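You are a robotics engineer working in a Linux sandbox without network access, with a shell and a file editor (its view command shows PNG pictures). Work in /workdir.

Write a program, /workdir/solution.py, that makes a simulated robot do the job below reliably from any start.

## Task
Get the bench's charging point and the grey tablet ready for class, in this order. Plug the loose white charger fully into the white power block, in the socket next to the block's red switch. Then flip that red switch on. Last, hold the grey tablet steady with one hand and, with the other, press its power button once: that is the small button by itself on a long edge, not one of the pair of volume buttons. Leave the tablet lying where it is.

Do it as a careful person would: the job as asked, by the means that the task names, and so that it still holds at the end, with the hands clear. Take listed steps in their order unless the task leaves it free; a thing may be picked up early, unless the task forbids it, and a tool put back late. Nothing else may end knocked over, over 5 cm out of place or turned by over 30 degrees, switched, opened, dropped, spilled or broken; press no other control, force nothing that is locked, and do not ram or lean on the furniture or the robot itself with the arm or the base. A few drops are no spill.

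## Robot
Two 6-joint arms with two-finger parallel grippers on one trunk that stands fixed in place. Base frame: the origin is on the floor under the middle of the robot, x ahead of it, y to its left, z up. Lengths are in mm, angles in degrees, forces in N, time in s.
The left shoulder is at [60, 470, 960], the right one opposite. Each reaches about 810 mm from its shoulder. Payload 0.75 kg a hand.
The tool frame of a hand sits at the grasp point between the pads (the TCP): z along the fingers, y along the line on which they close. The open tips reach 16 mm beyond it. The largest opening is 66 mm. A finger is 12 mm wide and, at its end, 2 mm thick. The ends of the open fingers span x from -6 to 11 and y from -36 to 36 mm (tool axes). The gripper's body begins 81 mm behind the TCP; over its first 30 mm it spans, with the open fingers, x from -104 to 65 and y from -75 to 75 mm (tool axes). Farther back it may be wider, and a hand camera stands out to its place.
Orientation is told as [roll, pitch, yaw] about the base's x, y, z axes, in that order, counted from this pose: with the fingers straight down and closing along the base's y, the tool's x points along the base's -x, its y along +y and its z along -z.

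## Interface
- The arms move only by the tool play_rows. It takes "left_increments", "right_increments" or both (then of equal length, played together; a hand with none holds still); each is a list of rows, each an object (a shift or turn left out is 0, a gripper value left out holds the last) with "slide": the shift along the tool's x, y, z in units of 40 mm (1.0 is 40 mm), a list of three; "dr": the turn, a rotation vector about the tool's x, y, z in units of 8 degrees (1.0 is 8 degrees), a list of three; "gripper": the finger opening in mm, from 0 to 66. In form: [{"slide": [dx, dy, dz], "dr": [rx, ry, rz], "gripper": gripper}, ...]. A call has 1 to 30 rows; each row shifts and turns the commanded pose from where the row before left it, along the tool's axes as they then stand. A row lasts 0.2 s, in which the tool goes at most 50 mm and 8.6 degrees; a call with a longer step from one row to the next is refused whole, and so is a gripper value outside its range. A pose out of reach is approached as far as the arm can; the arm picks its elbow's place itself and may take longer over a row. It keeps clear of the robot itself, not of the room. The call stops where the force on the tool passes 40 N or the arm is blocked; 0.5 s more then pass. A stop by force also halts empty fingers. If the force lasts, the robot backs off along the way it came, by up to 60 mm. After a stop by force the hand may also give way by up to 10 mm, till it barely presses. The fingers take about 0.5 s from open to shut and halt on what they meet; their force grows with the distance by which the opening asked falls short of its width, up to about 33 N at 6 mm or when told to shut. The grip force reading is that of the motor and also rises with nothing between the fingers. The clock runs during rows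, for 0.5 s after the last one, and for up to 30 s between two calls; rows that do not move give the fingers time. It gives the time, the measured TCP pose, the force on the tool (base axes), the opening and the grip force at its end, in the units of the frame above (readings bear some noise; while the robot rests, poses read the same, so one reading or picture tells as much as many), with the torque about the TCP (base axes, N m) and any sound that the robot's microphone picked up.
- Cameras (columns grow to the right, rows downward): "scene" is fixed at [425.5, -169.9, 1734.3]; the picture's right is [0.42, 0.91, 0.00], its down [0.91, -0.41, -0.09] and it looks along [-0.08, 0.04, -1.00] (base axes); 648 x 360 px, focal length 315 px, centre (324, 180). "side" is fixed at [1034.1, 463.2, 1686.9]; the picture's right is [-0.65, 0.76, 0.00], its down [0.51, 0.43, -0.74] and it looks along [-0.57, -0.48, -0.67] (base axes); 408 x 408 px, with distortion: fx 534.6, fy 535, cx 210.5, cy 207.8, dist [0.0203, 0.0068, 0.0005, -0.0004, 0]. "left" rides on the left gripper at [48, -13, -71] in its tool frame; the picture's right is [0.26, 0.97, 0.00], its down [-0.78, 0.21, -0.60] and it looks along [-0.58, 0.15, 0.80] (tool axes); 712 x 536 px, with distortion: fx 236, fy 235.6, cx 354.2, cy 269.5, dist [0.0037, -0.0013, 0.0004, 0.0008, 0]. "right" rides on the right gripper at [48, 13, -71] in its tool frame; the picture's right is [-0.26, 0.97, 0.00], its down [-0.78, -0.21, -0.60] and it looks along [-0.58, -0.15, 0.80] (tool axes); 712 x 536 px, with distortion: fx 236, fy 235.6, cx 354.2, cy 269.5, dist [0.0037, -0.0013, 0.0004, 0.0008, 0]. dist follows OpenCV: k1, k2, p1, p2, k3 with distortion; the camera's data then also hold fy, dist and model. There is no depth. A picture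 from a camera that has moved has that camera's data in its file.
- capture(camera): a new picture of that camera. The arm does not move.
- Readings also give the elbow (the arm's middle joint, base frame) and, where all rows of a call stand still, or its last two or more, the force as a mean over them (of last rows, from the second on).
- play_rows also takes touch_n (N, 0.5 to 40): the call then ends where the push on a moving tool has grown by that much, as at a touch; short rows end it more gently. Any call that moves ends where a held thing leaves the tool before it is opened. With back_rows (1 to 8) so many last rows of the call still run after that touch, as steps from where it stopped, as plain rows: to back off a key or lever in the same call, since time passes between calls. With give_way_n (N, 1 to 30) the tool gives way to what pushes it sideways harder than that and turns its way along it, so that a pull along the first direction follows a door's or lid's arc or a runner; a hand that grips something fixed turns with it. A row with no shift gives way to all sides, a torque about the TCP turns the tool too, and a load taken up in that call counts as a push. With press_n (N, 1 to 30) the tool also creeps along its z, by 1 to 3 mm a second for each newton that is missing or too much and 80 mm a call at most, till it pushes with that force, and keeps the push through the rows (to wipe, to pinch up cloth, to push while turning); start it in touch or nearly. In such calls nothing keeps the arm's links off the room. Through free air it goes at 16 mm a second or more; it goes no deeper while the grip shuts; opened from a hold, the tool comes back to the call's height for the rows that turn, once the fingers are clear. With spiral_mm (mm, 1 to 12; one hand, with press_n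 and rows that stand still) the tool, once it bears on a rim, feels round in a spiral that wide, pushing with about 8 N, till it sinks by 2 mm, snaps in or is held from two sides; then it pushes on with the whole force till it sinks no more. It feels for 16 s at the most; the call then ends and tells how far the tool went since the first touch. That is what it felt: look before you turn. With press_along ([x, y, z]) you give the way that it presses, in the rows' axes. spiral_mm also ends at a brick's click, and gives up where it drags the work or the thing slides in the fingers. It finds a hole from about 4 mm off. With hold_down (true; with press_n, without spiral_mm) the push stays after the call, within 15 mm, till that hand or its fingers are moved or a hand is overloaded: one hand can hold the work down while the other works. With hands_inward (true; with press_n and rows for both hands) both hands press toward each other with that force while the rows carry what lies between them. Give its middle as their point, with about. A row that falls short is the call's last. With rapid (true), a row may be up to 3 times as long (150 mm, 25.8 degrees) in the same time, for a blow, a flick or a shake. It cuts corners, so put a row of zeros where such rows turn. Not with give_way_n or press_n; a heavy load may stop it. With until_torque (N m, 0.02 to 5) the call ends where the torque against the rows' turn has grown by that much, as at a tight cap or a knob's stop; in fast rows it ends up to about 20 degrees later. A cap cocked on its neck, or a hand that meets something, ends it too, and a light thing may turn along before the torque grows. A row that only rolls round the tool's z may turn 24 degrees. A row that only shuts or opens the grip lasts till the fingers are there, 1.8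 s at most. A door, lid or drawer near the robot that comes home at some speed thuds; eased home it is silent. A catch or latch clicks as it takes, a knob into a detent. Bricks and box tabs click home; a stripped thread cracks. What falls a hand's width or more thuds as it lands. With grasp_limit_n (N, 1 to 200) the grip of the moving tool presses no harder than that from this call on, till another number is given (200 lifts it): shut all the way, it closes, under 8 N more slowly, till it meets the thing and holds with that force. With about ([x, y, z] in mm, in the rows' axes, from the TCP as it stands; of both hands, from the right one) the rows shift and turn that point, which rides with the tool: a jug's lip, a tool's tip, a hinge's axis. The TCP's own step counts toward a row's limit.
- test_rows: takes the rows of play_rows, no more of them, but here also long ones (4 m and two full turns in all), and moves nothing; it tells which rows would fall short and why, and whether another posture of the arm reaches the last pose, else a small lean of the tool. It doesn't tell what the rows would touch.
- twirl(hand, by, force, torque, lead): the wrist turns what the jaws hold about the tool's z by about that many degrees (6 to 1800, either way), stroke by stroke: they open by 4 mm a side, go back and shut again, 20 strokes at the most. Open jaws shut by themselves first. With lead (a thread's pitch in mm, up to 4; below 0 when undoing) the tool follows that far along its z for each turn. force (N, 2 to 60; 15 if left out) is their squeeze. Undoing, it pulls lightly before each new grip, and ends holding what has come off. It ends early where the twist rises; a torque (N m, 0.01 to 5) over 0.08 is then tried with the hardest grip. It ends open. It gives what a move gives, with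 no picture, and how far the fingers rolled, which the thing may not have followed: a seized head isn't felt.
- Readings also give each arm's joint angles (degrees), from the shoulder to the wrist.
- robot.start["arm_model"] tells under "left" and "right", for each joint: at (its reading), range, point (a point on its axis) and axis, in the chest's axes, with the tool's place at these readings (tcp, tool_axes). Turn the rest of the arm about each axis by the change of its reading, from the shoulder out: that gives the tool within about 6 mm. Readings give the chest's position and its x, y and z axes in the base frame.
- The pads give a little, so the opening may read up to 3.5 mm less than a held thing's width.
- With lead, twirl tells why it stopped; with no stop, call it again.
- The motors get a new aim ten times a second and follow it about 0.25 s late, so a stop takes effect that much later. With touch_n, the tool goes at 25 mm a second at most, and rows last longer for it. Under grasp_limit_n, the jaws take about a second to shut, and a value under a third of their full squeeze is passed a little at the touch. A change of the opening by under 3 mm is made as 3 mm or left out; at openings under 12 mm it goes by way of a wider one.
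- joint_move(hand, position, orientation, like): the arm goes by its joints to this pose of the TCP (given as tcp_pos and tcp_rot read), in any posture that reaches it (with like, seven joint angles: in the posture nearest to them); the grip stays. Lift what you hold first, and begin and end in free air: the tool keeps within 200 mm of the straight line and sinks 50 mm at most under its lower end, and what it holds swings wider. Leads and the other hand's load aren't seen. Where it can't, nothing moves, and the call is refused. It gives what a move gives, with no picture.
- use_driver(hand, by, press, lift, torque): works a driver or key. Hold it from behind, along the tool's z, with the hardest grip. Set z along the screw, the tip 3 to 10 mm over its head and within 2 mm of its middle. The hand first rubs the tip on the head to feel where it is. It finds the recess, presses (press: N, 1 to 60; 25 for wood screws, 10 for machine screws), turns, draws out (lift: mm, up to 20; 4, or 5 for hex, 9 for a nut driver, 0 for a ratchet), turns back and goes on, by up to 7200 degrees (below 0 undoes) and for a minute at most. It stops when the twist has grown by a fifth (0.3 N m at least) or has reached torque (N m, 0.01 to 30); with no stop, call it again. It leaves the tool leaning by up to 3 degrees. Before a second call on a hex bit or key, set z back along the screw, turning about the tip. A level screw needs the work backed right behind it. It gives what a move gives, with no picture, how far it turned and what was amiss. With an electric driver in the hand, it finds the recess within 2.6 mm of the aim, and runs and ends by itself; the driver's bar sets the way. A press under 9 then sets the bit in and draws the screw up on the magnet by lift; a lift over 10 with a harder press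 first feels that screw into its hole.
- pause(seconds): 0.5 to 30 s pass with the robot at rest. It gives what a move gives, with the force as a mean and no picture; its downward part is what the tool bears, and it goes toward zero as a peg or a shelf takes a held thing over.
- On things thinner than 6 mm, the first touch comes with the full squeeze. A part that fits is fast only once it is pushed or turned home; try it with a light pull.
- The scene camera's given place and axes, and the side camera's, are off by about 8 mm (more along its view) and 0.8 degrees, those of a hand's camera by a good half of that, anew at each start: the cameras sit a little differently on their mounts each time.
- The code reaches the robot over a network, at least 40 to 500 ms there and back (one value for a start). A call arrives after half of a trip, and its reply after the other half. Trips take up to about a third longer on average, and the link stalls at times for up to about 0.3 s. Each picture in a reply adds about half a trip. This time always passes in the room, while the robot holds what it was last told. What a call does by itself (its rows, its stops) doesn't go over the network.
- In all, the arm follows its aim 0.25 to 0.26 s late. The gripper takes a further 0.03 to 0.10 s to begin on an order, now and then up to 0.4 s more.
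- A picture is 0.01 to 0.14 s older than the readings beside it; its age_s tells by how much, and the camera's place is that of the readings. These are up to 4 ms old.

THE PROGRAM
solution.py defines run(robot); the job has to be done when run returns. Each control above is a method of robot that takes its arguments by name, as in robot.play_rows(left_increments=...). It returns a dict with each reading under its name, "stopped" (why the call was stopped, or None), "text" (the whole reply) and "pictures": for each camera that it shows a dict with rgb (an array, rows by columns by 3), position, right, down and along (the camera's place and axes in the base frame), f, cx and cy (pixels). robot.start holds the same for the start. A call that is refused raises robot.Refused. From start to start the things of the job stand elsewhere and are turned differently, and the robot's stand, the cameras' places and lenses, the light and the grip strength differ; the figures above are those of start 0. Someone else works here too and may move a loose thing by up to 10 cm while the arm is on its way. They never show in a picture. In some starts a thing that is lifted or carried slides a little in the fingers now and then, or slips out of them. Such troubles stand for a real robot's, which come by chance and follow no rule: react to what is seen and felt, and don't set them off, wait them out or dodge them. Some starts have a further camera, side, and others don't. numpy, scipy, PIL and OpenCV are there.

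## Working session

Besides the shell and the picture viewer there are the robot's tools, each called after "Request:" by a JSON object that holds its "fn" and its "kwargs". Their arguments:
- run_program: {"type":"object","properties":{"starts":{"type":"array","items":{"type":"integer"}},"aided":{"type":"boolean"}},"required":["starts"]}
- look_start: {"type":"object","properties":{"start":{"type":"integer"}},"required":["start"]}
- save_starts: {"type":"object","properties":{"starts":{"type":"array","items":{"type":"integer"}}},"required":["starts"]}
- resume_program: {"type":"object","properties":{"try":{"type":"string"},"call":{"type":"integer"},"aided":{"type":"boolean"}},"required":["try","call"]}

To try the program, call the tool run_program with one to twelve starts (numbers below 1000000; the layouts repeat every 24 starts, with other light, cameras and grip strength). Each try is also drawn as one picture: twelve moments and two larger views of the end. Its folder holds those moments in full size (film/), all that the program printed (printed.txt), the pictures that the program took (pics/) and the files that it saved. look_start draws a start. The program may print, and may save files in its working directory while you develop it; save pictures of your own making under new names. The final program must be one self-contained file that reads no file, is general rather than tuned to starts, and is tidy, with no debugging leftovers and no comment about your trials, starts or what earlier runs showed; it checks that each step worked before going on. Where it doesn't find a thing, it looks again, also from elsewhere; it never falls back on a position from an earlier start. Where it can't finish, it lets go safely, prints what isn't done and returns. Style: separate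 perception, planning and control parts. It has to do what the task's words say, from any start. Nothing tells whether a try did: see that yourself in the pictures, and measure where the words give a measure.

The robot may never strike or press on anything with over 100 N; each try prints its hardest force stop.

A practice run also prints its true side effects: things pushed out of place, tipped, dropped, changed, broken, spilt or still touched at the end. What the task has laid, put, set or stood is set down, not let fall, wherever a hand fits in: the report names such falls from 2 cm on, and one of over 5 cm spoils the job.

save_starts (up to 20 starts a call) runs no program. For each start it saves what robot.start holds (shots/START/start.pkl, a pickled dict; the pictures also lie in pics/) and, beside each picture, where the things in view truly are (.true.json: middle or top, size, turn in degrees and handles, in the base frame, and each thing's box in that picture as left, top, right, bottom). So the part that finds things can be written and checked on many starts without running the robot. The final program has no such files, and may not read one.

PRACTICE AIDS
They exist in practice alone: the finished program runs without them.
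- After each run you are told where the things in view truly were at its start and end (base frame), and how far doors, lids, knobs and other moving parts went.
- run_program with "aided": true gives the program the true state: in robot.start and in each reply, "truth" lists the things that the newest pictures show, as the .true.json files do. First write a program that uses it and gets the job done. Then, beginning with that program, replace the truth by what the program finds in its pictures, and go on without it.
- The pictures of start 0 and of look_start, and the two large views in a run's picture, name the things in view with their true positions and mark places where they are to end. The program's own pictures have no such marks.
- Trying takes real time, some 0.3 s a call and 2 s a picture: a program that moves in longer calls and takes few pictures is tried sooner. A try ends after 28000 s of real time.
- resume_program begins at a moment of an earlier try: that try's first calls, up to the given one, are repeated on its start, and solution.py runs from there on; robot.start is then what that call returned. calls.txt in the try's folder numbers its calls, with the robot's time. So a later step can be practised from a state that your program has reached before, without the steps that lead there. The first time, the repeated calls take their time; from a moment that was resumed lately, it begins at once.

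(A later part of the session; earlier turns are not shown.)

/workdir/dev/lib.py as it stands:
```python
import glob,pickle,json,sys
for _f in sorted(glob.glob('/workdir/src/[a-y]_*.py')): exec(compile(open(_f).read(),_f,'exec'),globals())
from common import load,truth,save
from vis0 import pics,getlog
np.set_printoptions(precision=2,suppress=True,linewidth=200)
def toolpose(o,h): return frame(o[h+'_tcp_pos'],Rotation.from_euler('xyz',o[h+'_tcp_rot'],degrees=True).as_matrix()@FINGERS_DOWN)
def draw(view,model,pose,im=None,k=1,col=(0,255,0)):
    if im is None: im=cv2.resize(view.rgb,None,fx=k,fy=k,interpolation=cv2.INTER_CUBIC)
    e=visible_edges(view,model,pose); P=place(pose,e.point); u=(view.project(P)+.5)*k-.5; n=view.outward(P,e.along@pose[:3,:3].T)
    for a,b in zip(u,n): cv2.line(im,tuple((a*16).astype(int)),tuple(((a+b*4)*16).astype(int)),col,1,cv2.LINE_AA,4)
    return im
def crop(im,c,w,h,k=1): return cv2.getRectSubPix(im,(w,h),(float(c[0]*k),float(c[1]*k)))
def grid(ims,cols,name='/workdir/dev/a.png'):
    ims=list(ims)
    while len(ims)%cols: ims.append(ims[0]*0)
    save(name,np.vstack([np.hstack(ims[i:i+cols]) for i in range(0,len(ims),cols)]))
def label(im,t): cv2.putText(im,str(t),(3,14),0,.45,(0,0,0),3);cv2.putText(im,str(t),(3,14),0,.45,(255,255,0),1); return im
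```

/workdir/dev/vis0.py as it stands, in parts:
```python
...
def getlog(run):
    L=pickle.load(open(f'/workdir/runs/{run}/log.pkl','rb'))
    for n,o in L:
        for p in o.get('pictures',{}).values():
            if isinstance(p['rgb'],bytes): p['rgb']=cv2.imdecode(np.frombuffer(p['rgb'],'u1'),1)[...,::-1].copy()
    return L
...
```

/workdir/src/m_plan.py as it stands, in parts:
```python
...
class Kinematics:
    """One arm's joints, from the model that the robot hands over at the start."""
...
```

```bash
cd /workdir; for s in 1 3; do echo == $s; sed "s/'name': 'charger', //; s/'size': [^]]*], //; s/stopped in row.*measured one//" runs/018_start$s/notes.txt | cut -c1-210; done
```

```text
== 1
grasp (np.float64(-0.0), np.float64(24.99999999999999)) [297.68 -57.21 745.18] -149.60791101838197 0.9571468705932299 [ 0.   -0.01 -0.03  0.07 -0.16 -0.  ]
  approach 0.94 124 [-0.47 -0.86  2.23  0.21  0.36  0.17] [ -1.26   3.33 -63.58  -0.71  -1.5    0.2 ]
  approach 0.88 126 [ 0.95  0.06 -1.1   0.06  0.33  0.24] [ -0.55  -0.14 -23.3    0.23  -0.62   0.26]
  approach 0.76 128 [ 0.42 -0.82  0.62 -0.31 -0.28  0.5 ] [ 0.58  0.28  0.72 -0.32 -0.01  0.61]
23 shut t 41.1 [298.2  -56.32 751.89] q [  56.    58.    58.9    9.6   86.6 -157.5] F [ -9.7 -12.8   4.4] w 29.0 27.8 
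  hold 0.74 0.74 [-0.2   0.33  0.16 -0.57 -0.06 -0.98]
  hold 0.81 0.8 [ 0.03 -0.03  0.13  0.21 -0.04 -0.2 ]
30 over t 54.0 [ 627.68 -288.23  839.52] q [  9.7  56.6  43.8  25.3  77.4 -86. ] F [17.8  3.  -5.6] w 29.0 28.2 
  hold 0.56 0.85 [ 0.64 -0.41 -7.31 -0.11 -9.34  0.14]
  socket 0.94 112 [-0.25  4.65 29.68] [-0.99 -9.53 -0.23]
  hold 0.86 0.82 [ 0.22  0.    0.25 -0.13  0.03  0.19]
  socket 0.94 100 [ 0.58 -2.01 15.76] [-0.35  0.1  -0.1 ]
  hold 0.75 0.84 [ 0.41  0.02 -1.71 -0.21 -3.57  0.08]
  socket 0.93 98 [-0.88  3.35  5.84] [-0.09 -3.51 -0.12]
  hold 0.85 0.83 [-0.05  0.03  0.05  0.08 -0.11  0.01]
  socket 0.91 92 [-1.49 -0.22  4.06] [ 0.17  0.07 -0.07]
  hold 0.87 0.86 [ 0.01 -0.   -0.06  0.04 -0.04  0.04]
  socket 0.94 92 [-1.34 -0.46 -0.15] [0.46 0.07 0.49]
  hold 0.83 0.82 [-0.02  0.04  0.09  0.05 -0.21  0.  ]
  socket 0.93 94 [-1.43  1.14  5.68] [-0.13 -0.47  0.07]
  hold 0.8 0.83 [-0.01 -0.05 -0.04 -0.09 -0.03 -0.03]
  socket 0.93 93 [-1.01 -0.65  3.08] [ 0.15  0.03 -0.23]
58 down t 86.5 [ 630.37 -283.48  808.69] q [ 14.1  64.6  31.2  12.   83.5 -77.9] F [6.  1.7 4.2] w 29.0 28.1 
59 press t 90.2 [ 631.17 -280.79  795.7 ] q [ 14.3  64.9  33.2  12.3  80.5 -78.1] F [-8.5 -1.7  0.7] w 29.2 28.0 ['the right tool went since the first touch: [0.8, 1.9, -7.5]', '']
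  hold 0.74 0.86 [-0.86 -0.45  1.8   0.46  7.37 -0.05]
  socket 0.91 92 [  2.73  -2.54 -14.27] [-0.24  7.08 -0.3 ]
{'centre': [629.0, -284.0, 774.0], 'yaw': 90.0, 'tilt': 3, 'foot_top_z': [742.0, 807.0]}
  proud 0.89 0.96 [ 1.72  0.82  1.83 -0.37  0.2  -0.1 ] {'centre': [627.0, -284.0, 775.0], 'yaw': 90.0, 'tilt': 1, 'foot_top_z': [743.0, 806.0]}
69 ontop t 106.9 [ 630.61 -283.25  824.69] q [18.1 42.5 74.3 -0.1 37.9 -0. ] F [1.8 2.2 7.8] w 0.0 20.9 
70 pushed t 110.8 [ 637.3  -282.31  822.74] q [18.  42.2 76.9  0.  31.4 -0.2] F [ 4.4  2.  32. ] w 0.0 21.3 
  proud 0.88 0.94 [ 1.37  0.93  1.23 -0.25  0.11  0.04] {'centre': [627.0, -285.0, 774.0], 'yaw': 90.0, 'tilt': 0, 'foot_top_z': [743.0, 806.0]}
81 ontop t 130.2 [ 630.41 -285.05  823.79] q [18.1 42.5 74.6 -0.7 37.7  0.3] F [-1.6 -1.1  8.9] w 0.0 21.9 
82 pushed t 134.1 [ 637.1  -283.51  822.34] q [18.  42.1 77.2 -0.6 31.1  0.1] F [ 2.7  1.1 31.8] w 0.0 22.1 
  proud 0.87 0.94 [ 1.72  0.72  0.96 -0.05  0.05  0.08] {'centre': [627.0, -284.0, 774.0], 'yaw': 90.0, 'tilt': 1, 'foot_top_z': [742.0, 806.0]}
  rocker 1.0 16 [-0.54  0.47  4.03 -0.    0.09  0.14]
  rocker 1.0 23 [-1.36 -0.3  -0.6   0.03 -0.09  0.06]
99 tap10 t 160.7 [ 559.8  -278.1   787.79] q [21.1 39.6 85.5 -0.5 39.7  0.7] F [ 5.9  1.8 -8.8] w 0.0 20.0 ['heard: click']
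  switch 0.9 0.9333333333333333 0.3157894736842105 -12.0
  rocker 1.0 16 [ 0.2   1.27  0.66 -0.    0.02 -0.08]
  rocker 1.0 15 [-0.72 -0.07 -0.02  0.03 -0.   -0.03]
113 tap10 t 183.9 [ 560.4  -279.7   783.98] q [21.  40.1 85.4 -0.8 39.6  0.7] F [-1.6 -0.3 -8.2] w 0.0 21.9 ['heard: click']
  switch 0.88 0.4457924524943034 0.7537986259711417 12.0
  button (0.89, 179, array([-2.96,  2.47, -0.52,  0.12, -0.29,  0.09])) 78.5
  holdfit 1.0 106 [ 0.32 -0.08  0.55  0.11 -0.06 -0.13] [ 0.    0.04  0.16 -1.27  1.24  0.25] -90.00000000000003 36.00000000000001
134 touch[-0.11  0.34  0.16] t 227.1 [357.79  84.55 733.91] q [  42.3   40.4  107.2   78.3   24.6 -116.9] F [-6.6  8.   8. ] w 66.0 0.0 
135 hold[ 2.78 -4.52  0.01] t 231.0 [360.67  79.69 733.77] q [  42.2   41.   107.2   84.7   24.7 -122.8] F [-1.6  2.2 16.2] w 66.0 0.1 
  presser 67.48894116413669 23.34136655487386 37.116739047687304
  near 0.99 186 1.0 [ 2.37 -7.15 -0.09  0.24 -0.15  0.49] [0.18 0.27 0.28 0.16 0.2  0.14] [419.0, 0.0, 712.0]
  near 0.99 165 1.0 [-0.89 -1.71  0.55 -0.11  0.08 -0.05] [0.17 0.29 0.23 0.16 0.15 0.13] [420.0, 0.0, 712.0]
  near 0.93 137 1.0 [ 0.89  0.34  0.26  0.06 -0.03 -0.1 ] [0.25 0.6  0.3  0.29 0.13 0.14] [420.0, 0.0, 712.0]
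  start [ 78.3  -76.57  -3.99] [-10.6 -10.4   6.1]
147 tap2 t 249.6 [419.37 -16.08 726.75] q [ 46.1  54.   72.4  26.3  39.4 -41. ] F [14.2 15.3 -8.7] w 0.0 20.1 ['heard: click']
lit True
== 3
grasp (np.float64(180.0), np.float64(15.000000000000018)) [354.08  -9.05 745.16] 3.840300964229613 0.9025501057505607 [ 0.   -0.06 -0.13 -1.23 -0.67 -0.25]
  approach 0.91 120 [-1.48 -1.04  2.28  0.66  0.27 -0.16] [ -0.01  -1.38 -73.2   -1.36   0.15   0.15]
  approach 0.92 120 [ 0.88  0.04 -0.51  0.12 -0.11 -0.11] [ -0.25  -0.27 -26.62  -0.09   0.17  -0.15]
  approach 0.79 120 [ 0.06  0.11  0.31  0.39  0.39 -0.16] [ 0.24  1.01  2.38 -0.72  0.26  0.24]
24 shut t 31.9 [354.28 -11.92 751.98] q [  53.2   62.7   46.9   13.    81.3 -132.9] F [ 0.   0.4 -0.1] w 29.0 31.2 
  hold 0.79 0.79 [-0.41 -1.06 -0.5   0.3   0.76 -0.11]
  hold 0.83 0.83 [ 0.11 -0.02  0.03 -0.02  0.02 -0.04]
30 over t 40.6 [ 583.27 -237.54  843.66] q [ 19.1  48.9  55.8  16.5  72.2 -76.5] F [18.2  6.9  1.4] w 29.0 31.0 
  hold 0.73 0.83 [-0.23  0.52 -4.37  0.26  1.16 -0.06]
  socket 0.98 111 [ 2.48  2.43 35.11] [ 1.27  1.49 -0.22]
  hold 0.72 0.73 [-0.19 -0.    0.45  0.33  0.34  0.16]
  socket 0.95 103 [ 0.62  0.24 14.  ] [0.87 0.2  0.15]
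  hold 0.76 0.8 [ 0.53  0.12 -0.28  0.27 -0.48 -0.05]
  socket 0.95 94 [ 0.35 -1.46  1.95] [ 0.41 -0.69 -0.5 ]
  hold 0.79 0.79 [-0.02  0.09 -0.06  0.15 -0.08 -0.04]
  socket 0.93 95 [-0.09 -0.06  5.52] [ 0.09 -0.05 -0.02]
41 down t 50.6 [ 583.04 -238.43  807.88] q [ 19.   53.   54.9  16.7  71.  -77.4] F [6.3 2.2 4.7] w 29.0 31.1 
42 press t 54.4 [ 583.48 -238.4   791.97] q [ 18.9  54.3  55.6  17.2  68.8 -77.6] F [1.7 0.  1.2] w 29.0 31.0 ['the right tool went since the first touch: [0.3, 1.0, -7.7]', '']
  hold 0.77 0.74 [ 0.15  0.12  0.37 -0.08 -0.49 -0.1 ]
  socket 0.94 91 [  2.19   1.78 -15.38] [ 0.28  0.28 -0.55]
{'centre': [578.0, -234.0, 775.0], 'yaw': -90.0, 'tilt': 3, 'foot_top_z': [742.0, 807.0]}
  proud 0.91 0.95 [-1.05 -0.86  2.48 -0.03  0.2   0.11] {'centre': [577.0, -234.0, 775.0], 'yaw': -90.0, 'tilt': 0, 'foot_top_z': [743.0, 806.0]}
52 ontop t 66.8 [ 582.49 -239.05  825.21] q [23.9 37.5 83.9  1.5 34.2 -0.5] F [2.9 1.9 8.8] w 0.0 24.2 
53 pushed t 70.4 [ 587.63 -237.63  823.77] q [23.8 37.2 86.3  1.6 28.1 -0.6] F [ 1.6 -0.7 32.6] w 0.0 24.2 
  proud 0.94 0.98 [-1.51 -1.16  2.15 -0.09 -0.35  0.3 ] {'centre': [577.0, -234.0, 774.0], 'yaw': -90.0, 'tilt': 2, 'foot_top_z': [742.0, 807.0]}
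64 ontop t 86.1 [ 582.39 -238.24  824.81] q [23.9 37.6 83.9  1.7 34.  -0.6] F [3.7 2.1 8.3] w 0.0 24.4 
65 pushed t 89.7 [ 587.74 -237.39  823.  ] q [23.9 37.3 86.3  0.9 28.1 -0.3] F [ 2.2 -0.1 32.8] w 0.0 24.4 
  proud 0.94 0.94 [-2.38 -0.93  1.29 -0.01 -0.54 -0.03] {'centre': [577.0, -233.0, 774.0], 'yaw': -90.0, 'tilt': 4, 'foot_top_z': [741.0, 807.0]}
76 ontop t 105.5 [ 583.17 -240.46  824.4 ] q [23.6 37.6 84.   1.8 34.  -0.5] F [2.4 1.4 7.6] w 0.0 22.0 
77 pushed t 109.0 [ 587.83 -240.37  823.16] q [23.5 37.1 86.4  1.8 28.3 -0.7] F [-0.6 -1.5 33.3] w 0.0 22.5 
  proud 0.95 0.94 [-1.86 -0.73  1.01  0.28 -0.49  0.12] {'centre': [577.0, -234.0, 773.0], 'yaw': -90.0, 'tilt': 4, 'foot_top_z': [740.0, 806.0]}
92 ontop t 129.1 [ 583.29 -240.23  823.82] q [23.8 37.7 83.8  1.2 34.1 -0.5] F [4.7 0.  8.5] w 0.0 24.1 
93 pushed t 132.7 [ 587.55 -240.04  822.48] q [23.6 37.3 86.3  1.1 28.5 -0.4] F [-2.4 -3.8 32.3] w 0.0 23.3 
```

```bash
cd /workdir; for s in 10 12; do echo == $s; sed "s/'name': 'charger', //; s/'size': [^]]*], //; s/stopped in row.*measured one//" runs/018_start$s/notes.txt | cut -c1-210 | head -42; done
```

```text
== 10
grasp (np.float64(-0.0), np.float64(34.999999999999986)) [368.33  51.08 744.17] 113.7028746067731 0.9596331914265951 [ 0.   -0.05 -0.09  0.23 -0.18 -0.01]
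  approach 0.85 130 [-1.64  0.15  3.   -0.69 -0.2  -0.19] [ -9.44  -1.69 -75.75  -0.65   0.26   0.04]
  approach 0.73 134 [ 1.71 -0.17 -1.43 -0.53 -0.31 -0.54] [  0.87  -0.59 -25.83  -0.62   0.12   0.08]
  approach 0.73 136 [ 0.47 -0.38  1.05 -0.54 -0.43 -1.05] [ 1.1  -0.14  1.36 -1.05  0.34 -0.53]
19 shut t 27.3 [370.79  48.67 749.78] q [ 49.4  58.1  63.   41.7  49.6 -88.9] F [-11.  -14.    4.1] w 29.0 32.7 
  hold 0.79 0.79 [-0.44 -0.52  0.83 -0.22 -0.6  -0.39]
  hold 0.8 0.8 [-0.19 -0.03 -0.08 -0.22 -0.56 -0.35]
24 over t 34.9 [ 627.07 -185.67  842.17] q [ 16.4  68.3  23.9  34.7  81.6 -80.6] F [-26.1  -7.6   1.4] w 29.0 32.9 
  hold 0.8 0.81 [-0.06  0.04 -0.75  0.04 -1.55  0.08]
  socket 0.89 135 [-2.26  2.72 39.54] [ 0.72 -3.1   0.87]
  hold 0.77 0.79 [-0.06 -0.02 -0.06 -0.23 -0.81  0.02]
  socket 0.88 124 [ 0.7   1.04 19.42] [-0.61 -0.96  0.1 ]
  hold 0.78 0.77 [-0.05  0.03 -0.01 -0.02 -0.4   0.07]
  socket 0.9 130 [ 5.84  2.57 25.85] [-1.94 -1.1   0.22]
  hold 0.82 0.81 [ 0.06  0.03 -0.09  0.03  0.1   0.06]
  socket 0.91 126 [ 6.1   1.7  23.31] [-1.61 -0.41 -0.13]
  hold 0.81 0.81 [ 0.19 -0.04 -0.14 -0.07 -0.72  0.08]
  socket 0.9 123 [ 3.59  2.43 16.96] [-1.21 -1.12  0.56]
  hold 0.79 0.79 [ 0.26  0.03 -0.18  0.05 -0.11  0.22]
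  socket 0.87 109 [-0.7   0.38  4.32] [-0.05 -0.24  0.02]
49 down t 63.9 [ 632.2  -185.55  812.18] q [ 17.7  70.2  24.   29.8  77.9 -79.2] F [-13.7  -3.6  -0.2] w 29.0 33.1 
50 press t 82.6 [ 635.96 -184.58  801.4 ] q [ 17.4  67.6  31.9  31.8  70.7 -83. ] F [21.   7.8 11.9] w 28.9 32.6 ['the right tool went since the first touch: [-0.5, 0.6, -0.3]']
  hold 0.72 0.71 [-0.15  0.11  0.16  0.41 -0.37  0.05]
  socket 0.89 111 [ 9.75  4.35 -1.33] [-3.09 -2.51 -1.27]
{'centre': [635.0, -184.0, 788.0], 'yaw': 90.0, 'tilt': 4, 'foot_top_z': [755.0, 821.0]}
  hold 0.8 0.8 [ 0.02 -0.08 -0.12 -0.3  -0.14 -0.05]
  socket 0.89 110 [ 0.35 -0.33 12.46] [-0.09  0.24 -0.15]
  hold 0.78 0.78 [-0.05  0.02 -0.03 -0.13 -0.43  0.  ]
  socket 0.89 111 [ 2.72  0.53 13.42] [-0.65 -0.67 -0.09]
  hold 0.76 0.75 [ 0.04 -0.   -0.02 -0.07 -0.48 -0.08]
  socket 0.87 125 [ 4.98  1.21 22.68] [-1.23 -0.97 -0.16]
  hold 0.74 0.76 [ 0.1  -0.11  0.36  0.03 -0.47 -0.09]
  socket 0.83 109 [-0.77  1.05  5.03] [-0.08 -0.78 -0.24]
  hold 0.77 0.79 [ 0.    0.05 -0.57 -0.1   0.13  0.06]
  socket 0.83 135 [ 8.26  3.18 35.21] [-2.37 -1.06 -0.14]
  hold 0.79 0.78 [0.07 0.   0.1  0.03 0.24 0.04]
  socket 0.84 108 [-0.78  0.03  4.37] [-0.17  0.34 -0.22]
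79 down t 113.9 [ 633.75 -182.93  824.99] q [ 18.2  71.5  18.6  28.2  81.  -77.7] F [-10.2  -3.   -3.1] w 28.9 32.9 
80 press t 126.5 [ 636.31 -183.24  805.5 ] q [ 18.1  71.2  23.2  28.7  76.4 -80.3] F [-3.8 -2.2  2.3] w 28.9 33.2 
  hold 0.78 0.78 [ 0.12 -0.02  0.02  0.07 -0.03  0.  ]
  socket 0.94 112 [10.35  4.55  2.15] [-3.19 -1.22  0.41]
{'centre': [635.0, -184.0, 792.0], 'yaw': 92.0, 'tilt': 5, 'foot_top_z': [758.0, 825.0]}
== 12
grasp (np.float64(-0.0), np.float64(34.999999999999986)) [315.57  12.43 743.15] 77.72601987586694 0.9105433429280917 [ 0.   -0.05 -0.03  0.8   0.77  0.15]
  approach 0.8 130 [ 0.29  1.23  2.98 -0.25 -0.13 -0.71] [ -5.78  -1.32 -73.39  -0.91   0.35  -0.58]
  approach 0.83 133 [ 0.97  0.02 -0.33 -0.6   0.    0.92] [  4.23   0.49 -24.34   0.01   0.47   1.23]
  approach 0.79 133 [-0.79  0.02  0.3   0.17 -0.84  0.34] [ 0.   -0.16  1.68  0.06  1.09  0.25]
20 shut t 28.7 [314.98  11.84 751.84] q [ 58.   41.6  98.6  59.5  12.3 -76.4] F [1.6 1.9 0. ] w 29.0 27.2 
  hold 0.78 0.78 [-0.34 -0.19 -0.05  0.5  -1.55  0.11]
  hold 0.83 0.82 [-0.57 -0.04  0.21 -0.58 -0.93 -0.57]
26 over t 37.2 [ 623.44 -183.56  834.25] q [ 17.7  63.7  33.4  31.1  74.3 -78.9] F [ 8.   3.6 -4.5] w 29.0 27.0 
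  hold 0.74 0.78 [-0.71  0.26 -0.3  -0.15  0.38  0.03]
  socket 0.95 126 [ 0.77 -2.67 32.07] [-0.2  -0.51  0.24]
  hold 0.68 0.77 [ 0.69 -0.42 -1.18 -0.43 -5.07 -0.67]
  socket 0.9 110 [-0.21  4.42 11.18] [-0.15 -5.05 -0.77]
  hold 0.76 0.8 [ 0.13  0.03 -0.17 -0.17  0.49 -0.28]
  socket 0.86 135 [ 8.24  2.07 44.93] [-3.14 -0.82  0.16]
  hold 0.81 0.84 [-0.   -0.07  0.01  0.08  0.33 -0.2 ]
  socket 0.83 127 [16.16  2.96 82.2 ] [-6.41 -1.68  0.02]
```

```bash
cd /workdir/dev; cat > t21.py <<'E'
from show import *
L=getlog('018_start12'); K=Kinematics(L[0][1],'right'); print(K.limits.T)
for n,o in L:
    if n=='play_rows' and o['clock']>36: 
        print(o['clock'],len(o['args']['right_increments']),o['right_tcp_pos'],o['right_joint angles'],o['right_ft_force'],[l for l in o['text'].split('\n') if not l.startswith(('left','right_','chest','clock'))])
    if n=='tag' and o['name']=='follow' and o['q0'][2]<40: print('     goal',o['goal'],'s0',o['s0'],'slack',o['slack'])
E
python3 t21.py | cut -c1-260; python3 show.py 018_start1 | head -12;  python3 show.py 018_start1 3 4 8 14
```

```text
[[-175. -104.    2. -175. -105. -175.]
 [ 175.   70.  178.  175.  126.  175.]]
37.2 1 [626.5, -185.3, 832.5] [17.7, 63.7, 0.0, 33.3, 31.1, 74.4, -78.8] [8.0, 3.6, -4.5] ["right joints allow a turn about the tool's z of: [250.0, -90.0]"]
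     goal [ 17.72  62.52  34.82  31.07  73.77 -78.8 ] s0 [-0.15  0.4  -0.12 -0.3   0.02  0.04] slack [-0.08 -1.2   0.4  -0.3  -0.35 -0.24]
39.3 4 [625.3, -182.4, 812.6] [18.1, 65.7, 0.0, 33.0, 30.9, 73.2, -78.8] [3.7, 0.5, 4.3] ["right joints allow a turn about the tool's z of: [250.0, -90.0]"]
     goal [ 18.06  65.27  33.62  30.85  72.71 -79.01] s0 [-0.08 -1.2   0.4  -0.3  -0.35 -0.24] slack [ 0.15  0.64  0.4  -0.3  -0.35 -0.3 ]
41.0 2 [628.6, -180.7, 826.0] [19.3, 68.4, 0.0, 23.6, 25.5, 79.0, -74.3] [-29.0, -9.9, 1.4] ["right joints allow a turn about the tool's z of: [250.0, -100.0]"]
     goal [ 19.34  70.08  23.82  25.31  78.56 -74.65] s0 [ 0.15  0.64  0.4  -0.3  -0.35 -0.3 ] slack [ 0.14  0.5  -0.11 -0.3  -0.13 -0.11]
42.1 3 [628.6, -182.3, 814.9] [19.4, 68.8, 0.0, 24.8, 25.1, 77.8, -74.6] [9.3, 1.8, 0.1] ["right joints allow a turn about the tool's z of: [250.0, -100.0]"]
     goal [ 19.34  70.07  23.83  25.31  78.55 -74.65] s0 [ 0.14  0.5  -0.11 -0.3  -0.13 -0.11] slack [ 0.06 -0.   -0.24 -0.06  0.31 -0.3 ]
43.3 3 [629.8, -181.1, 827.0] [19.4, 68.4, 0.0, 23.5, 25.3, 79.0, -74.9] [-29.2, -9.5, 0.7] ["right joints allow a turn about the tool's z of: [250.0, -100.0]"]
     goal [ 19.34  70.08  23.82  25.31  78.56 -74.65] s0 [ 0.06 -0.   -0.24 -0.06  0.31 -0.3 ] slack [-0.15  0.36  0.4   0.3  -0.23 -0.13]
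44.4 4 [633.5, -179.5, 847.2] [19.3, 67.8, 0.0, 21.0, 25.3, 80.5, -74.0] [-25.7, -8.3, 1.3] ["right joints allow a turn about the tool's z of: [250.0, -100.0]", 'stops so far: 1, the hardest at 40 N', 'stopped in row 3 (right hand): the force on the tool passe
     goal [ 19.34  70.07  23.84  25.31  78.55 -74.65] s0 [-0.15  0.36  0.4   0.3  -0.23 -0.13] slack [0.  0.9 0.  0.  0.  0. ]
46.9 6 [634.5, -178.6, 847.2] [19.2, 68.1, 0.0, 20.7, 25.8, 80.2, -73.9] [11.0, 5.3, 0.8] ["right joints allow a turn about the tool's z of: [250.0, -100.0]", 'stops so far: 1, the hardest at 40 N']
     goal [ 19.27  72.24  19.5   25.56  80.59 -73.73] s0 [0.  0.9 0.  0.  0.  0. ] slack [-0.12  0.93 -0.4   0.03  0.35  0.3 ]
48.7 6 [638.9, -178.2, 868.3] [19.2, 67.1, 0.0, 18.7, 25.5, 81.0, -73.5] [-25.9, -8.7, 2.6] ["right joints allow a turn about the tool's z of: [250.0, -100.0]", 'stops so far: 1, the hardest at 40 N']
     goal [ 19.27  72.24  19.5   25.56  80.59 -73.73] s0 [-0.12  0.93 -0.4   0.03  0.35  0.3 ] slack [ 0.13  1.2   0.23 -0.23  0.03  0.11]
50.8 8 [635.8, -177.6, 850.3] [19.3, 67.9, 0.0, 20.4, 25.6, 80.0, -73.8] [10.5, 2.1, 3.3] ["right joints allow a turn about the tool's z of: [250.0, -100.0]", 'stops so far: 1, the hardest at 40 N']
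     goal [ 19.27  72.25  19.49  25.56  80.6  -73.72] s0 [ 0.13  1.2   0.23 -0.23  0.03  0.11] slack [ 0.07  0.99 -0.4  -0.03  0.35  0.3 ]
52.6 6 [641.2, -177.8, 884.9] [19.2, 67.3, 0.0, 15.4, 25.3, 82.8, -73.0] [-26.6, -8.2, 9.6] ["right joints allow a turn about the tool's z of: [250.0, -100.0]", 'stops so far: 1, the hardest at 40 N']
     goal [ 19.27  72.24  19.52  25.56  80.59 -73.73] s0 [ 0.07  0.99 -0.4  -0.03  0.35  0.3 ] slack [-0.1   1.2   0.4   0.   -0.35 -0.3 ]
0 right 66.0 [('bloc', 0.99)]
1 right 66.0 [('char', 0.96), ('char', 0.95), ('char', 0.65), ('char', 0.65)]
2 right 66.0 [('char', 0.94)]
3 right 66.0 [('char', 0.88)]
4 right 66.0 [('char', 0.76)]
5 right 29.0 [('char', 0.74), ('char', 0.74)]
6 right 29.0 [('char', 0.81), ('char', 0.8)]
7 right 29.0 [('char', 0.56), ('char', 0.85), ('bloc', 0.94)]
8 right 29.0 [('char', 0.86), ('char', 0.82), ('bloc', 0.94)]
9 right 29.0 [('char', 0.75), ('char', 0.84), ('bloc', 0.93)]
10 right 29.0 [('char', 0.85), ('char', 0.83), ('bloc', 0.91)]
11 right 29.0 [('char', 0.87), ('char', 0.86), ('bloc', 0.94)]
```

View /workdir/dev/a.png

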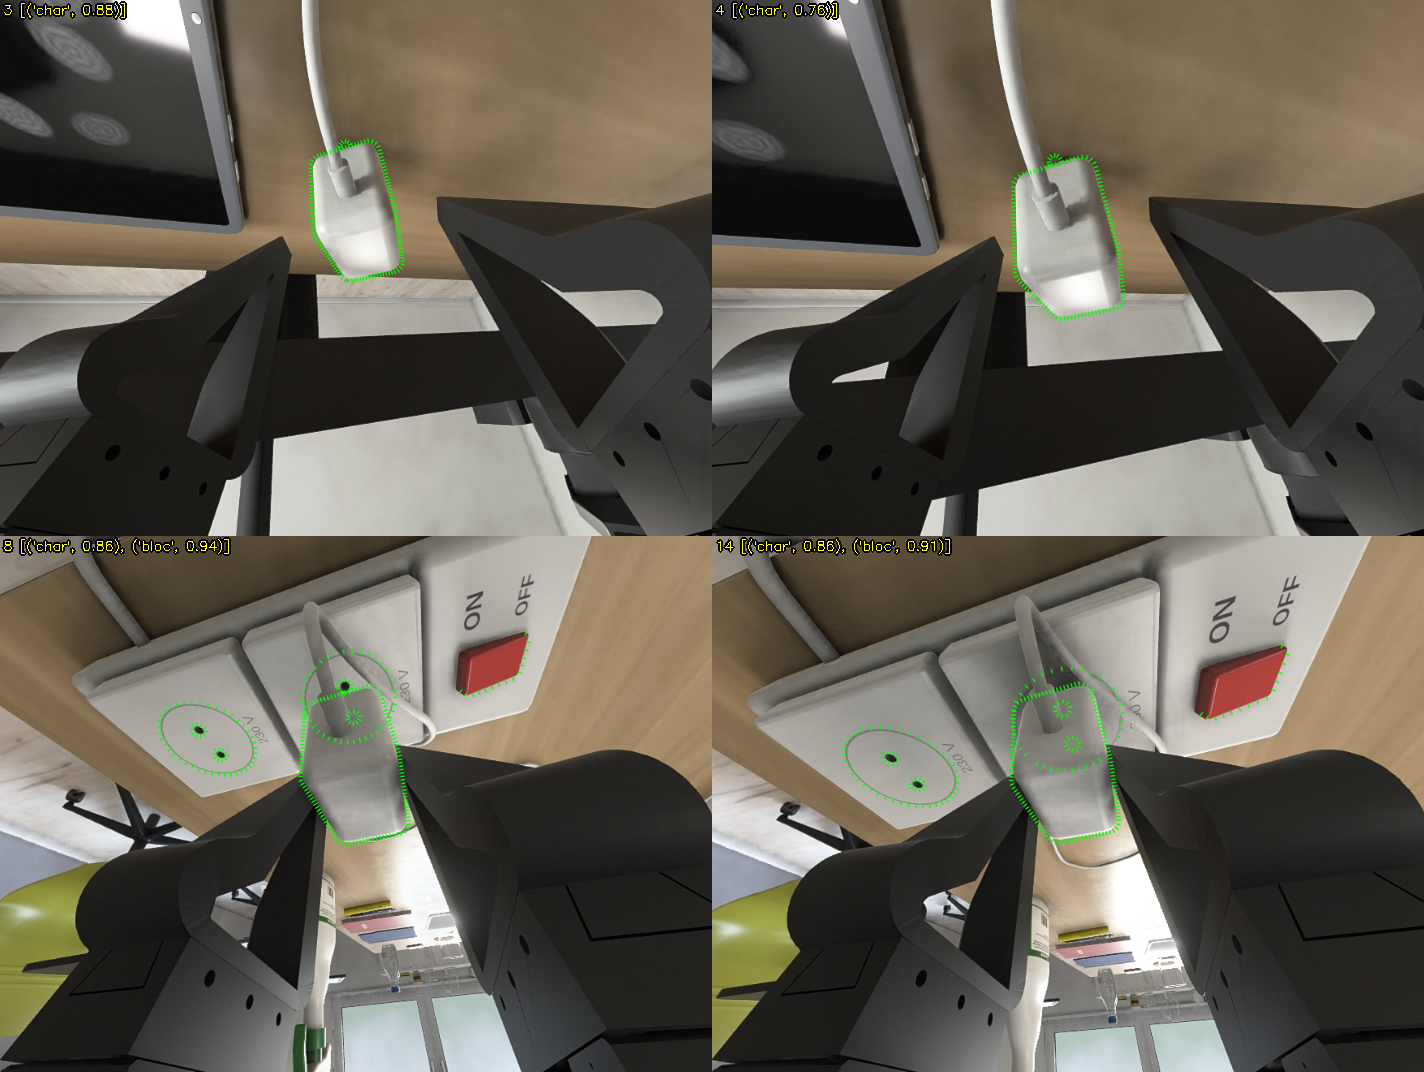

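```bash
cd /workdir; ls; ls src dev; wc -l src/*; cat dev/mk.sh; cat src/a_geometry.py src/b_view.py
```

```text
__pycache__
dev
pics
runs
shots
solution.py
src
start0
dev:
a.png
b.png
base.py
base2.py
common.py
e1.py
e2.py
e3.py
e4.py
e5.py
e6.py
e7.py
fingerfit.py
fol.py
kin.py
lib.py
mk.sh
mont.py
rec.py
show.py
t1.py
t10.py
t11.py
t12.py
t13.py
t14.py
t15.py
t16.py
t17.py
t18.py
t19.py
t2.py
t20.py
t21.py
t3.py
t4.py
t5.py
t6.py
t7.py
t8.py
t9.py
vis0.py

src:
a_geometry.py
b_view.py
c_models.py
d_find.py
m_plan.py
p_control.py
r_job.py
   70 src/a_geometry.py
  217 src/b_view.py
  100 src/c_models.py
  163 src/d_find.py
  201 src/m_plan.py
  179 src/p_control.py
  367 src/r_job.py
 1297 total
#!/bin/bash
cd /workdir; cat src/[a-y]_*.py dev/rec.py dev/$1 > solution.py; python3 -m py_compile solution.py
"""Plug in the charger, switch the power block on, and press the grey tablet's power button.

The file has four parts: geometry, perception, planning and control; the job's steps come last.
Poses are 4x4 matrices in the base frame, lengths are in mm and angles in degrees.
"""
from collections import namedtuple
from itertools import chain, product, zip_longest

import cv2
import numpy as np
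from scipy.ndimage import label as label_runs, median_filter
from scipy.spatial import ConvexHull
from scipy.spatial.transform import Rotation

# ======================================================================================
# Geometry
# ======================================================================================

X, Y, Z = np.eye(3)
FINGERS_DOWN = np.diag([-1.0, 1.0, -1.0])
inv = np.linalg.inv
norm = np.linalg.norm


def unit(v):
    v = np.asarray(v, float)
    return v / np.maximum(norm(v, axis=-1, keepdims=True), 1e-9)


def frame(position=(0, 0, 0), rotation=np.eye(3)):
    pose = np.eye(4)
    pose[:3, :3], pose[:3, 3] = rotation, position
    return pose


def turn(axis, degrees):
    return Rotation.from_rotvec(np.asarray(axis) * degrees, degrees=True).as_matrix()


def place(pose, points):
    return np.asarray(points, float) @ pose[:3, :3].T + pose[:3, 3]


def shifted(pose, shift):
    return frame(pose[:3, 3] + shift, pose[:3, :3])


def nudged(pose, step):
    """The pose moved by a step (shift, rotation vector) along and about its own axes."""
    return pose @ frame(step[:3], turn(step[3:], 1.0))


def step_between(start, end):
    """The step that `nudged` needs to get from one pose to the other."""
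    change = inv(start) @ end
    return np.r_[change[:3, 3], Rotation.from_matrix(change[:3, :3]).as_rotvec(degrees=True)]


def gap(a, b):
    """Distance and angle between two poses."""
    step = step_between(a, b)
    return norm(step[:3]), norm(step[3:])


def heading(direction):
    return np.degrees(np.arctan2(direction[1], direction[0]))


def levelled(pose):
    return frame(pose[:3, 3], turn(Z, heading(pose[:3, 0])))


# ======================================================================================
# Perception: pictures, and fitting a model's edges to them
# ======================================================================================

# An edge point has a place, a direction (the inside lies to its left), a look and a weight.
Edges = namedtuple("Edges", "point along look weight")
Fit = namedtuple("Fit", "pose support seen spread")

# Looks: how (lightness, warmth, redness) inside differ from outside, scaled to a clear edge.
DARKER, LIGHTER, REDDER, COOLER, ANY, LINE = range(6)
CONTRAST = np.array([[-5, 0, 0], [5, 0, 0], [0, 0, 6], [0, -8, 0], [8, 14, 0], [-25, 0, 0]], np.float32)


def joined(parts):
    return Edges(*(np.concatenate(column) for column in zip(*parts)))


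def segment(start, end, look, count, weight=1.0):
    start, end = np.asarray(start, float), np.asarray(end, float)
    share = (np.arange(count)[:, None] + 0.5) / count
    return Edges(start + share * (end - start), np.tile(unit(end - start), (count, 1)),
                 np.full(count, look), np.full(count, weight))


def circle(centre, radius, look, count, weight=1.0):
    angle = np.arange(count) * 2 * np.pi / count
    outward = np.c_[np.cos(angle), np.sin(angle), np.zeros(count)]
    return Edges(centre + radius * outward, np.cross(Z, outward), np.full(count, look), np.full(count, weight))


def only(edges, kept):
    return Edges(*(column[kept] for column in edges))


def corners(half):
    return np.array(list(product((-1, 1), repeat=3))) * half


def outline(centres, radius, eye, look, count, weight=1.0):
    """The outline of the convex body that equal balls span, as seen from a point."""
    ahead = unit(centres.mean(0) - eye)
    right = unit(np.cross(ahead, np.eye(3)[np.abs(ahead).argmin()]))
    down = np.cross(ahead, right)
    rays = unit(centres - eye)[:, None]
    sine = np.minimum(radius / norm(centres - eye, axis=1), 0.99)[:, None, None]
    angle = np.arange(32)[:, None] * np.pi / 16
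    sideways = unit(np.cross(rays, np.cos(angle) * right + np.sin(angle) * down))
    rim = (centres[:, None] + radius * (np.sqrt(1 - sine ** 2) * sideways - sine * rays) - eye).reshape(-1, 3)
    ring = ConvexHull(rim @ np.c_[right, -down] / np.maximum(rim @ ahead, 1.0)[:, None]).vertices
    rim = rim[np.r_[ring, ring[0]]]
    way = np.r_[0, np.cumsum(norm(np.diff(unit(rim), axis=0), axis=1))]
    stations = (np.arange(count) + 0.5) / count * way[-1]
    spread = np.c_[rim, np.ones(len(rim))] / norm(rim, axis=1)[:, None]
    blend = np.column_stack([np.interp(stations, way, column) for column in spread.T])
    along = unit(np.diff(rim, axis=0))[np.searchsorted(way, stations) - 1]
    return Edges(eye + blend[:, :3] / blend[:, 3:], along, np.full(count, look), np.full(count, weight))


def solid(points):
    """The faces of the convex body with these corners."""
    return np.unique(ConvexHull(points).equations.round(6), axis=0)


def hidden(points, eye, faces):
    """Which points lie in or behind a convex body."""
    slope = (points - eye) @ faces[:, :3].T
    crossing = -(faces[:, :3] @ eye + faces[:, 3]) / np.where(slope == 0, 1e-9, slope)
    return np.where(slope < 0, crossing, 0).max(-1) < np.minimum(np.where(slope >= 0, crossing, 1).min(-1), 1)


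class View:
    """A picture with its camera's pose and the convex bodies that block its sight."""

    def __init__(self, picture, pose=None, blockers=()):
        axes = np.column_stack([picture["right"], picture["down"], picture["along"]])
        self.pose = frame(picture["position"], Rotation.from_matrix(axes).as_matrix()) if pose is None else pose
        self.focal = np.array([picture["f"], picture.get("fy", picture["f"])])
        self.centre = np.array([picture["cx"], picture["cy"]]) - 0.5
        self.distortion = picture.get("dist", np.zeros(5))
        self.blockers = list(blockers)
        self.rgb = np.asarray(picture["rgb"])
        red, green, blue = np.log(self.rgb.astype(np.float32) + 12).transpose(2, 0, 1)
        self.channels = np.dstack([(red + green + blue) / 3, red - blue, red - green])
        self.blurred = {}

    @property
    def eye(self):
        return self.pose[:3, 3]

    def project(self, points):
        local = (points - self.eye) @ self.pose[:3, :3]
        depth = np.maximum(local[..., 2], 1e-3)
        x, y = local[..., 0] / depth, local[..., 1] / depth
        k1, k2, p1, p2, k3 = self.distortion
        r = np.minimum(x * x + y * y, 4.0)
        gain = 1 + r * (k1 + r * (k2 + r * k3))
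        bent = np.stack([x * gain + 2 * p1 * x * y + p2 * (r + 2 * x * x),
                         y * gain + 2 * p2 * x * y + p1 * (r + 2 * y * y)], -1)
        return np.clip(bent * self.focal + self.centre, -1e4, 1e4)

    def sees(self, points, border=3):
        """Which points are inside the picture with no blocker before them."""
        pixels = self.project(points)
        seen = ((pixels >= border) & (pixels < np.array(self.rgb.shape[1::-1]) - border)).all(-1)
        for faces in self.blockers:
            seen &= ~hidden(points, self.eye, faces)
        return seen

    def sample(self, pixels, blur=0.7):
        if blur not in self.blurred:
            self.blurred[blur] = cv2.GaussianBlur(self.channels, (0, 0), blur)
        grid = pixels.reshape(-1, *pixels.shape[-2:]).astype(np.float32)
        values = cv2.remap(self.blurred[blur], grid, None, cv2.INTER_LINEAR, borderMode=cv2.BORDER_REPLICATE)
        return values.reshape(*pixels.shape[:-1], 3)

    def outward(self, points, along):
        direction = unit(self.project(points + 0.1 * along) - self.project(points))
        return np.stack([-direction[..., 1], direction[..., 0]], -1)

    def edge_strength(self, pixels, outward, look, scale):
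        """How clearly each pixel (rows of edge points) shows its edge: 1 and more is clear."""
        blur, gain, line = 0.7 * scale, CONTRAST[look], look == LINE
        offset = outward * np.where(line, 2.0 * scale, 1.2 * scale)[:, None]
        inside, outside = self.sample(pixels - offset, blur), self.sample(pixels + offset, blur)
        step = (inside - outside) * gain
        strength = step.sum(-1)
        if (look == ANY).any():
            shading = (self.sample(pixels - 3 * offset, blur) - self.sample(pixels + 3 * offset, blur)) * gain
            size = np.sqrt((step * step).sum(-1)) + 1e-6
            sharp = np.clip(1.5 * size - 0.5 * (shading * step).sum(-1) / size, 0, size)
            strength = np.where(look == ANY, sharp, strength)
        if line.any():
            dip = ((self.sample(pixels, blur) - (inside + outside) / 2) * gain).sum(-1)
            strength = np.where(line, scale * (dip - 0.3 * np.abs(step[..., 0])), strength)
        return strength


def visible_edges(view, model, pose):
    edges = model(place(inv(pose), view.eye))
    return only(edges, view.sees(place(pose, edges.point)))


def edge_slopes(view, edges, prior, step):
    """The edges' pixels and normals at a step from the prior, and how they move with that step."""
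    pose = nudged(prior, step)
    points = place(pose, edges.point)
    pixels, outward = view.project(points), view.outward(points, edges.along @ pose[:3, :3].T)
    moved = view.project(np.array([place(nudged(prior, step + 0.01 * axis), edges.point) for axis in np.eye(6)]))
    return pixels, outward, ((moved - pixels) * outward).sum(-1).T / 0.01


def rate_steps(view, edges, outward, prior, steps, sigma, scale):
    """How well each step from the prior explains the picture, less a price for straying."""
    turns = Rotation.from_rotvec(steps[:, 3:], degrees=True).as_matrix()
    points = place(prior, edges.point @ turns.transpose(0, 2, 1) + steps[:, None, :3])
    strength = np.tanh(view.edge_strength(view.project(points), outward, edges.look, scale))
    return strength @ edges.weight / edges.weight.sum() - 0.004 * ((steps / sigma) ** 2).sum(1)


def search_steps(view, model, prior, sigma, scales):
    """Coarse-to-fine random search; gives a few distinct steps from the prior that explain many edges."""
    random = np.random.default_rng(0)
    steps = np.vstack([np.zeros(6), random.normal(size=(2499, 6)) * sigma * [1, 1, 1, 0.7, 0.7, 0.7]])
    leaders = steps[:1]
    for scale in scales:
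        edges = visible_edges(view, model, nudged(prior, leaders[0]))
        if len(edges.point) < 8:
            break
        _, outward, slopes = edge_slopes(view, edges, prior, leaders[0])
        steps = steps[np.argsort(-rate_steps(view, edges, outward, prior, steps, sigma, scale))]
        metric = slopes.T @ slopes / len(slopes) / scale ** 2
        leaders = []
        while len(leaders) < 16 and len(steps):
            leaders.append(steps[0])
            steps = steps[np.einsum("ni,ij,nj->n", steps - steps[0], metric, steps - steps[0]) > 0.4]
        leaders = np.array(leaders)
        shape = np.linalg.cholesky(inv(3 * metric + np.diag((0.6 * sigma) ** -2.0)))
        noise = random.normal(size=(60, len(leaders), 6)) @ shape.T * random.uniform(0.3, 1.5, (60, 1, 1))
        steps = np.vstack([leaders, (leaders + noise).reshape(-1, 6)])
    return leaders[:4]


def refine_step(view, model, prior, sigma, step):
    """Pull the model onto the nearest edges; gives the fit and its rating."""
    for reach in (4, 3, 2, 2, 1.5):
        edges = visible_edges(view, model, nudged(prior, step))
        if len(edges.point) < 8:
            return Fit(prior, 0.0, 0, sigma), -1.0
        pixels, outward, slopes = edge_slopes(view, edges, prior, step)
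        offsets = np.arange(-reach - 1, reach + 1.01, 0.2)
        strength = view.edge_strength(pixels + offsets[:, None, None] * outward, outward, edges.look, 1.0)
        peak = (strength[1:-1] >= strength[:-2]) & (strength[1:-1] >= strength[2:])
        merit = np.where(peak, np.tanh(strength[1:-1] / 2), 0) * np.exp(-(offsets[1:-1, None] / reach) ** 2)
        pick = merit.argmax(0) + 1
        miss = offsets[pick]
        clear = np.clip(strength[pick, np.arange(len(pick))] * 2 - 0.3, 0, 1) * (merit.max(0) > 0)
        change = np.zeros(6)
        for tolerance in (reach, reach / 2, reach / 3, reach / 3):
            weight = edges.weight * clear / (1 + ((miss - slopes @ change) / tolerance) ** 2) ** 2
            knowledge = slopes.T @ (slopes * weight[:, None]) + np.diag(sigma ** -2.0)
            change = np.linalg.solve(knowledge, slopes.T @ (weight * miss) - step / sigma ** 2)
        step = step + change
    support = float(clear * (np.abs(miss - slopes @ change) < 1.2) @ edges.weight / edges.weight.sum())
    fit = Fit(nudged(prior, step), support, len(miss), np.sqrt(np.diag(inv(knowledge))))
    return fit, support - 0.004 * ((step / sigma) ** 2).sum()


def fit_model(view, model, prior, sigma, scales=(5, 4, 3, 2, 1.5, 1.5)):
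    """The pose near the prior (sigma: its doubt, in its own axes) at which the model fits the view.

    The model gives its edges for an eye point in its own frame.
    """
    sigma = np.asarray(sigma, float)
    starts = [np.zeros(6), *search_steps(view, model, prior, sigma, scales)]
    return max((refine_step(view, model, prior, sigma, step) for step in starts), key=lambda pair: pair[1])[0]
```

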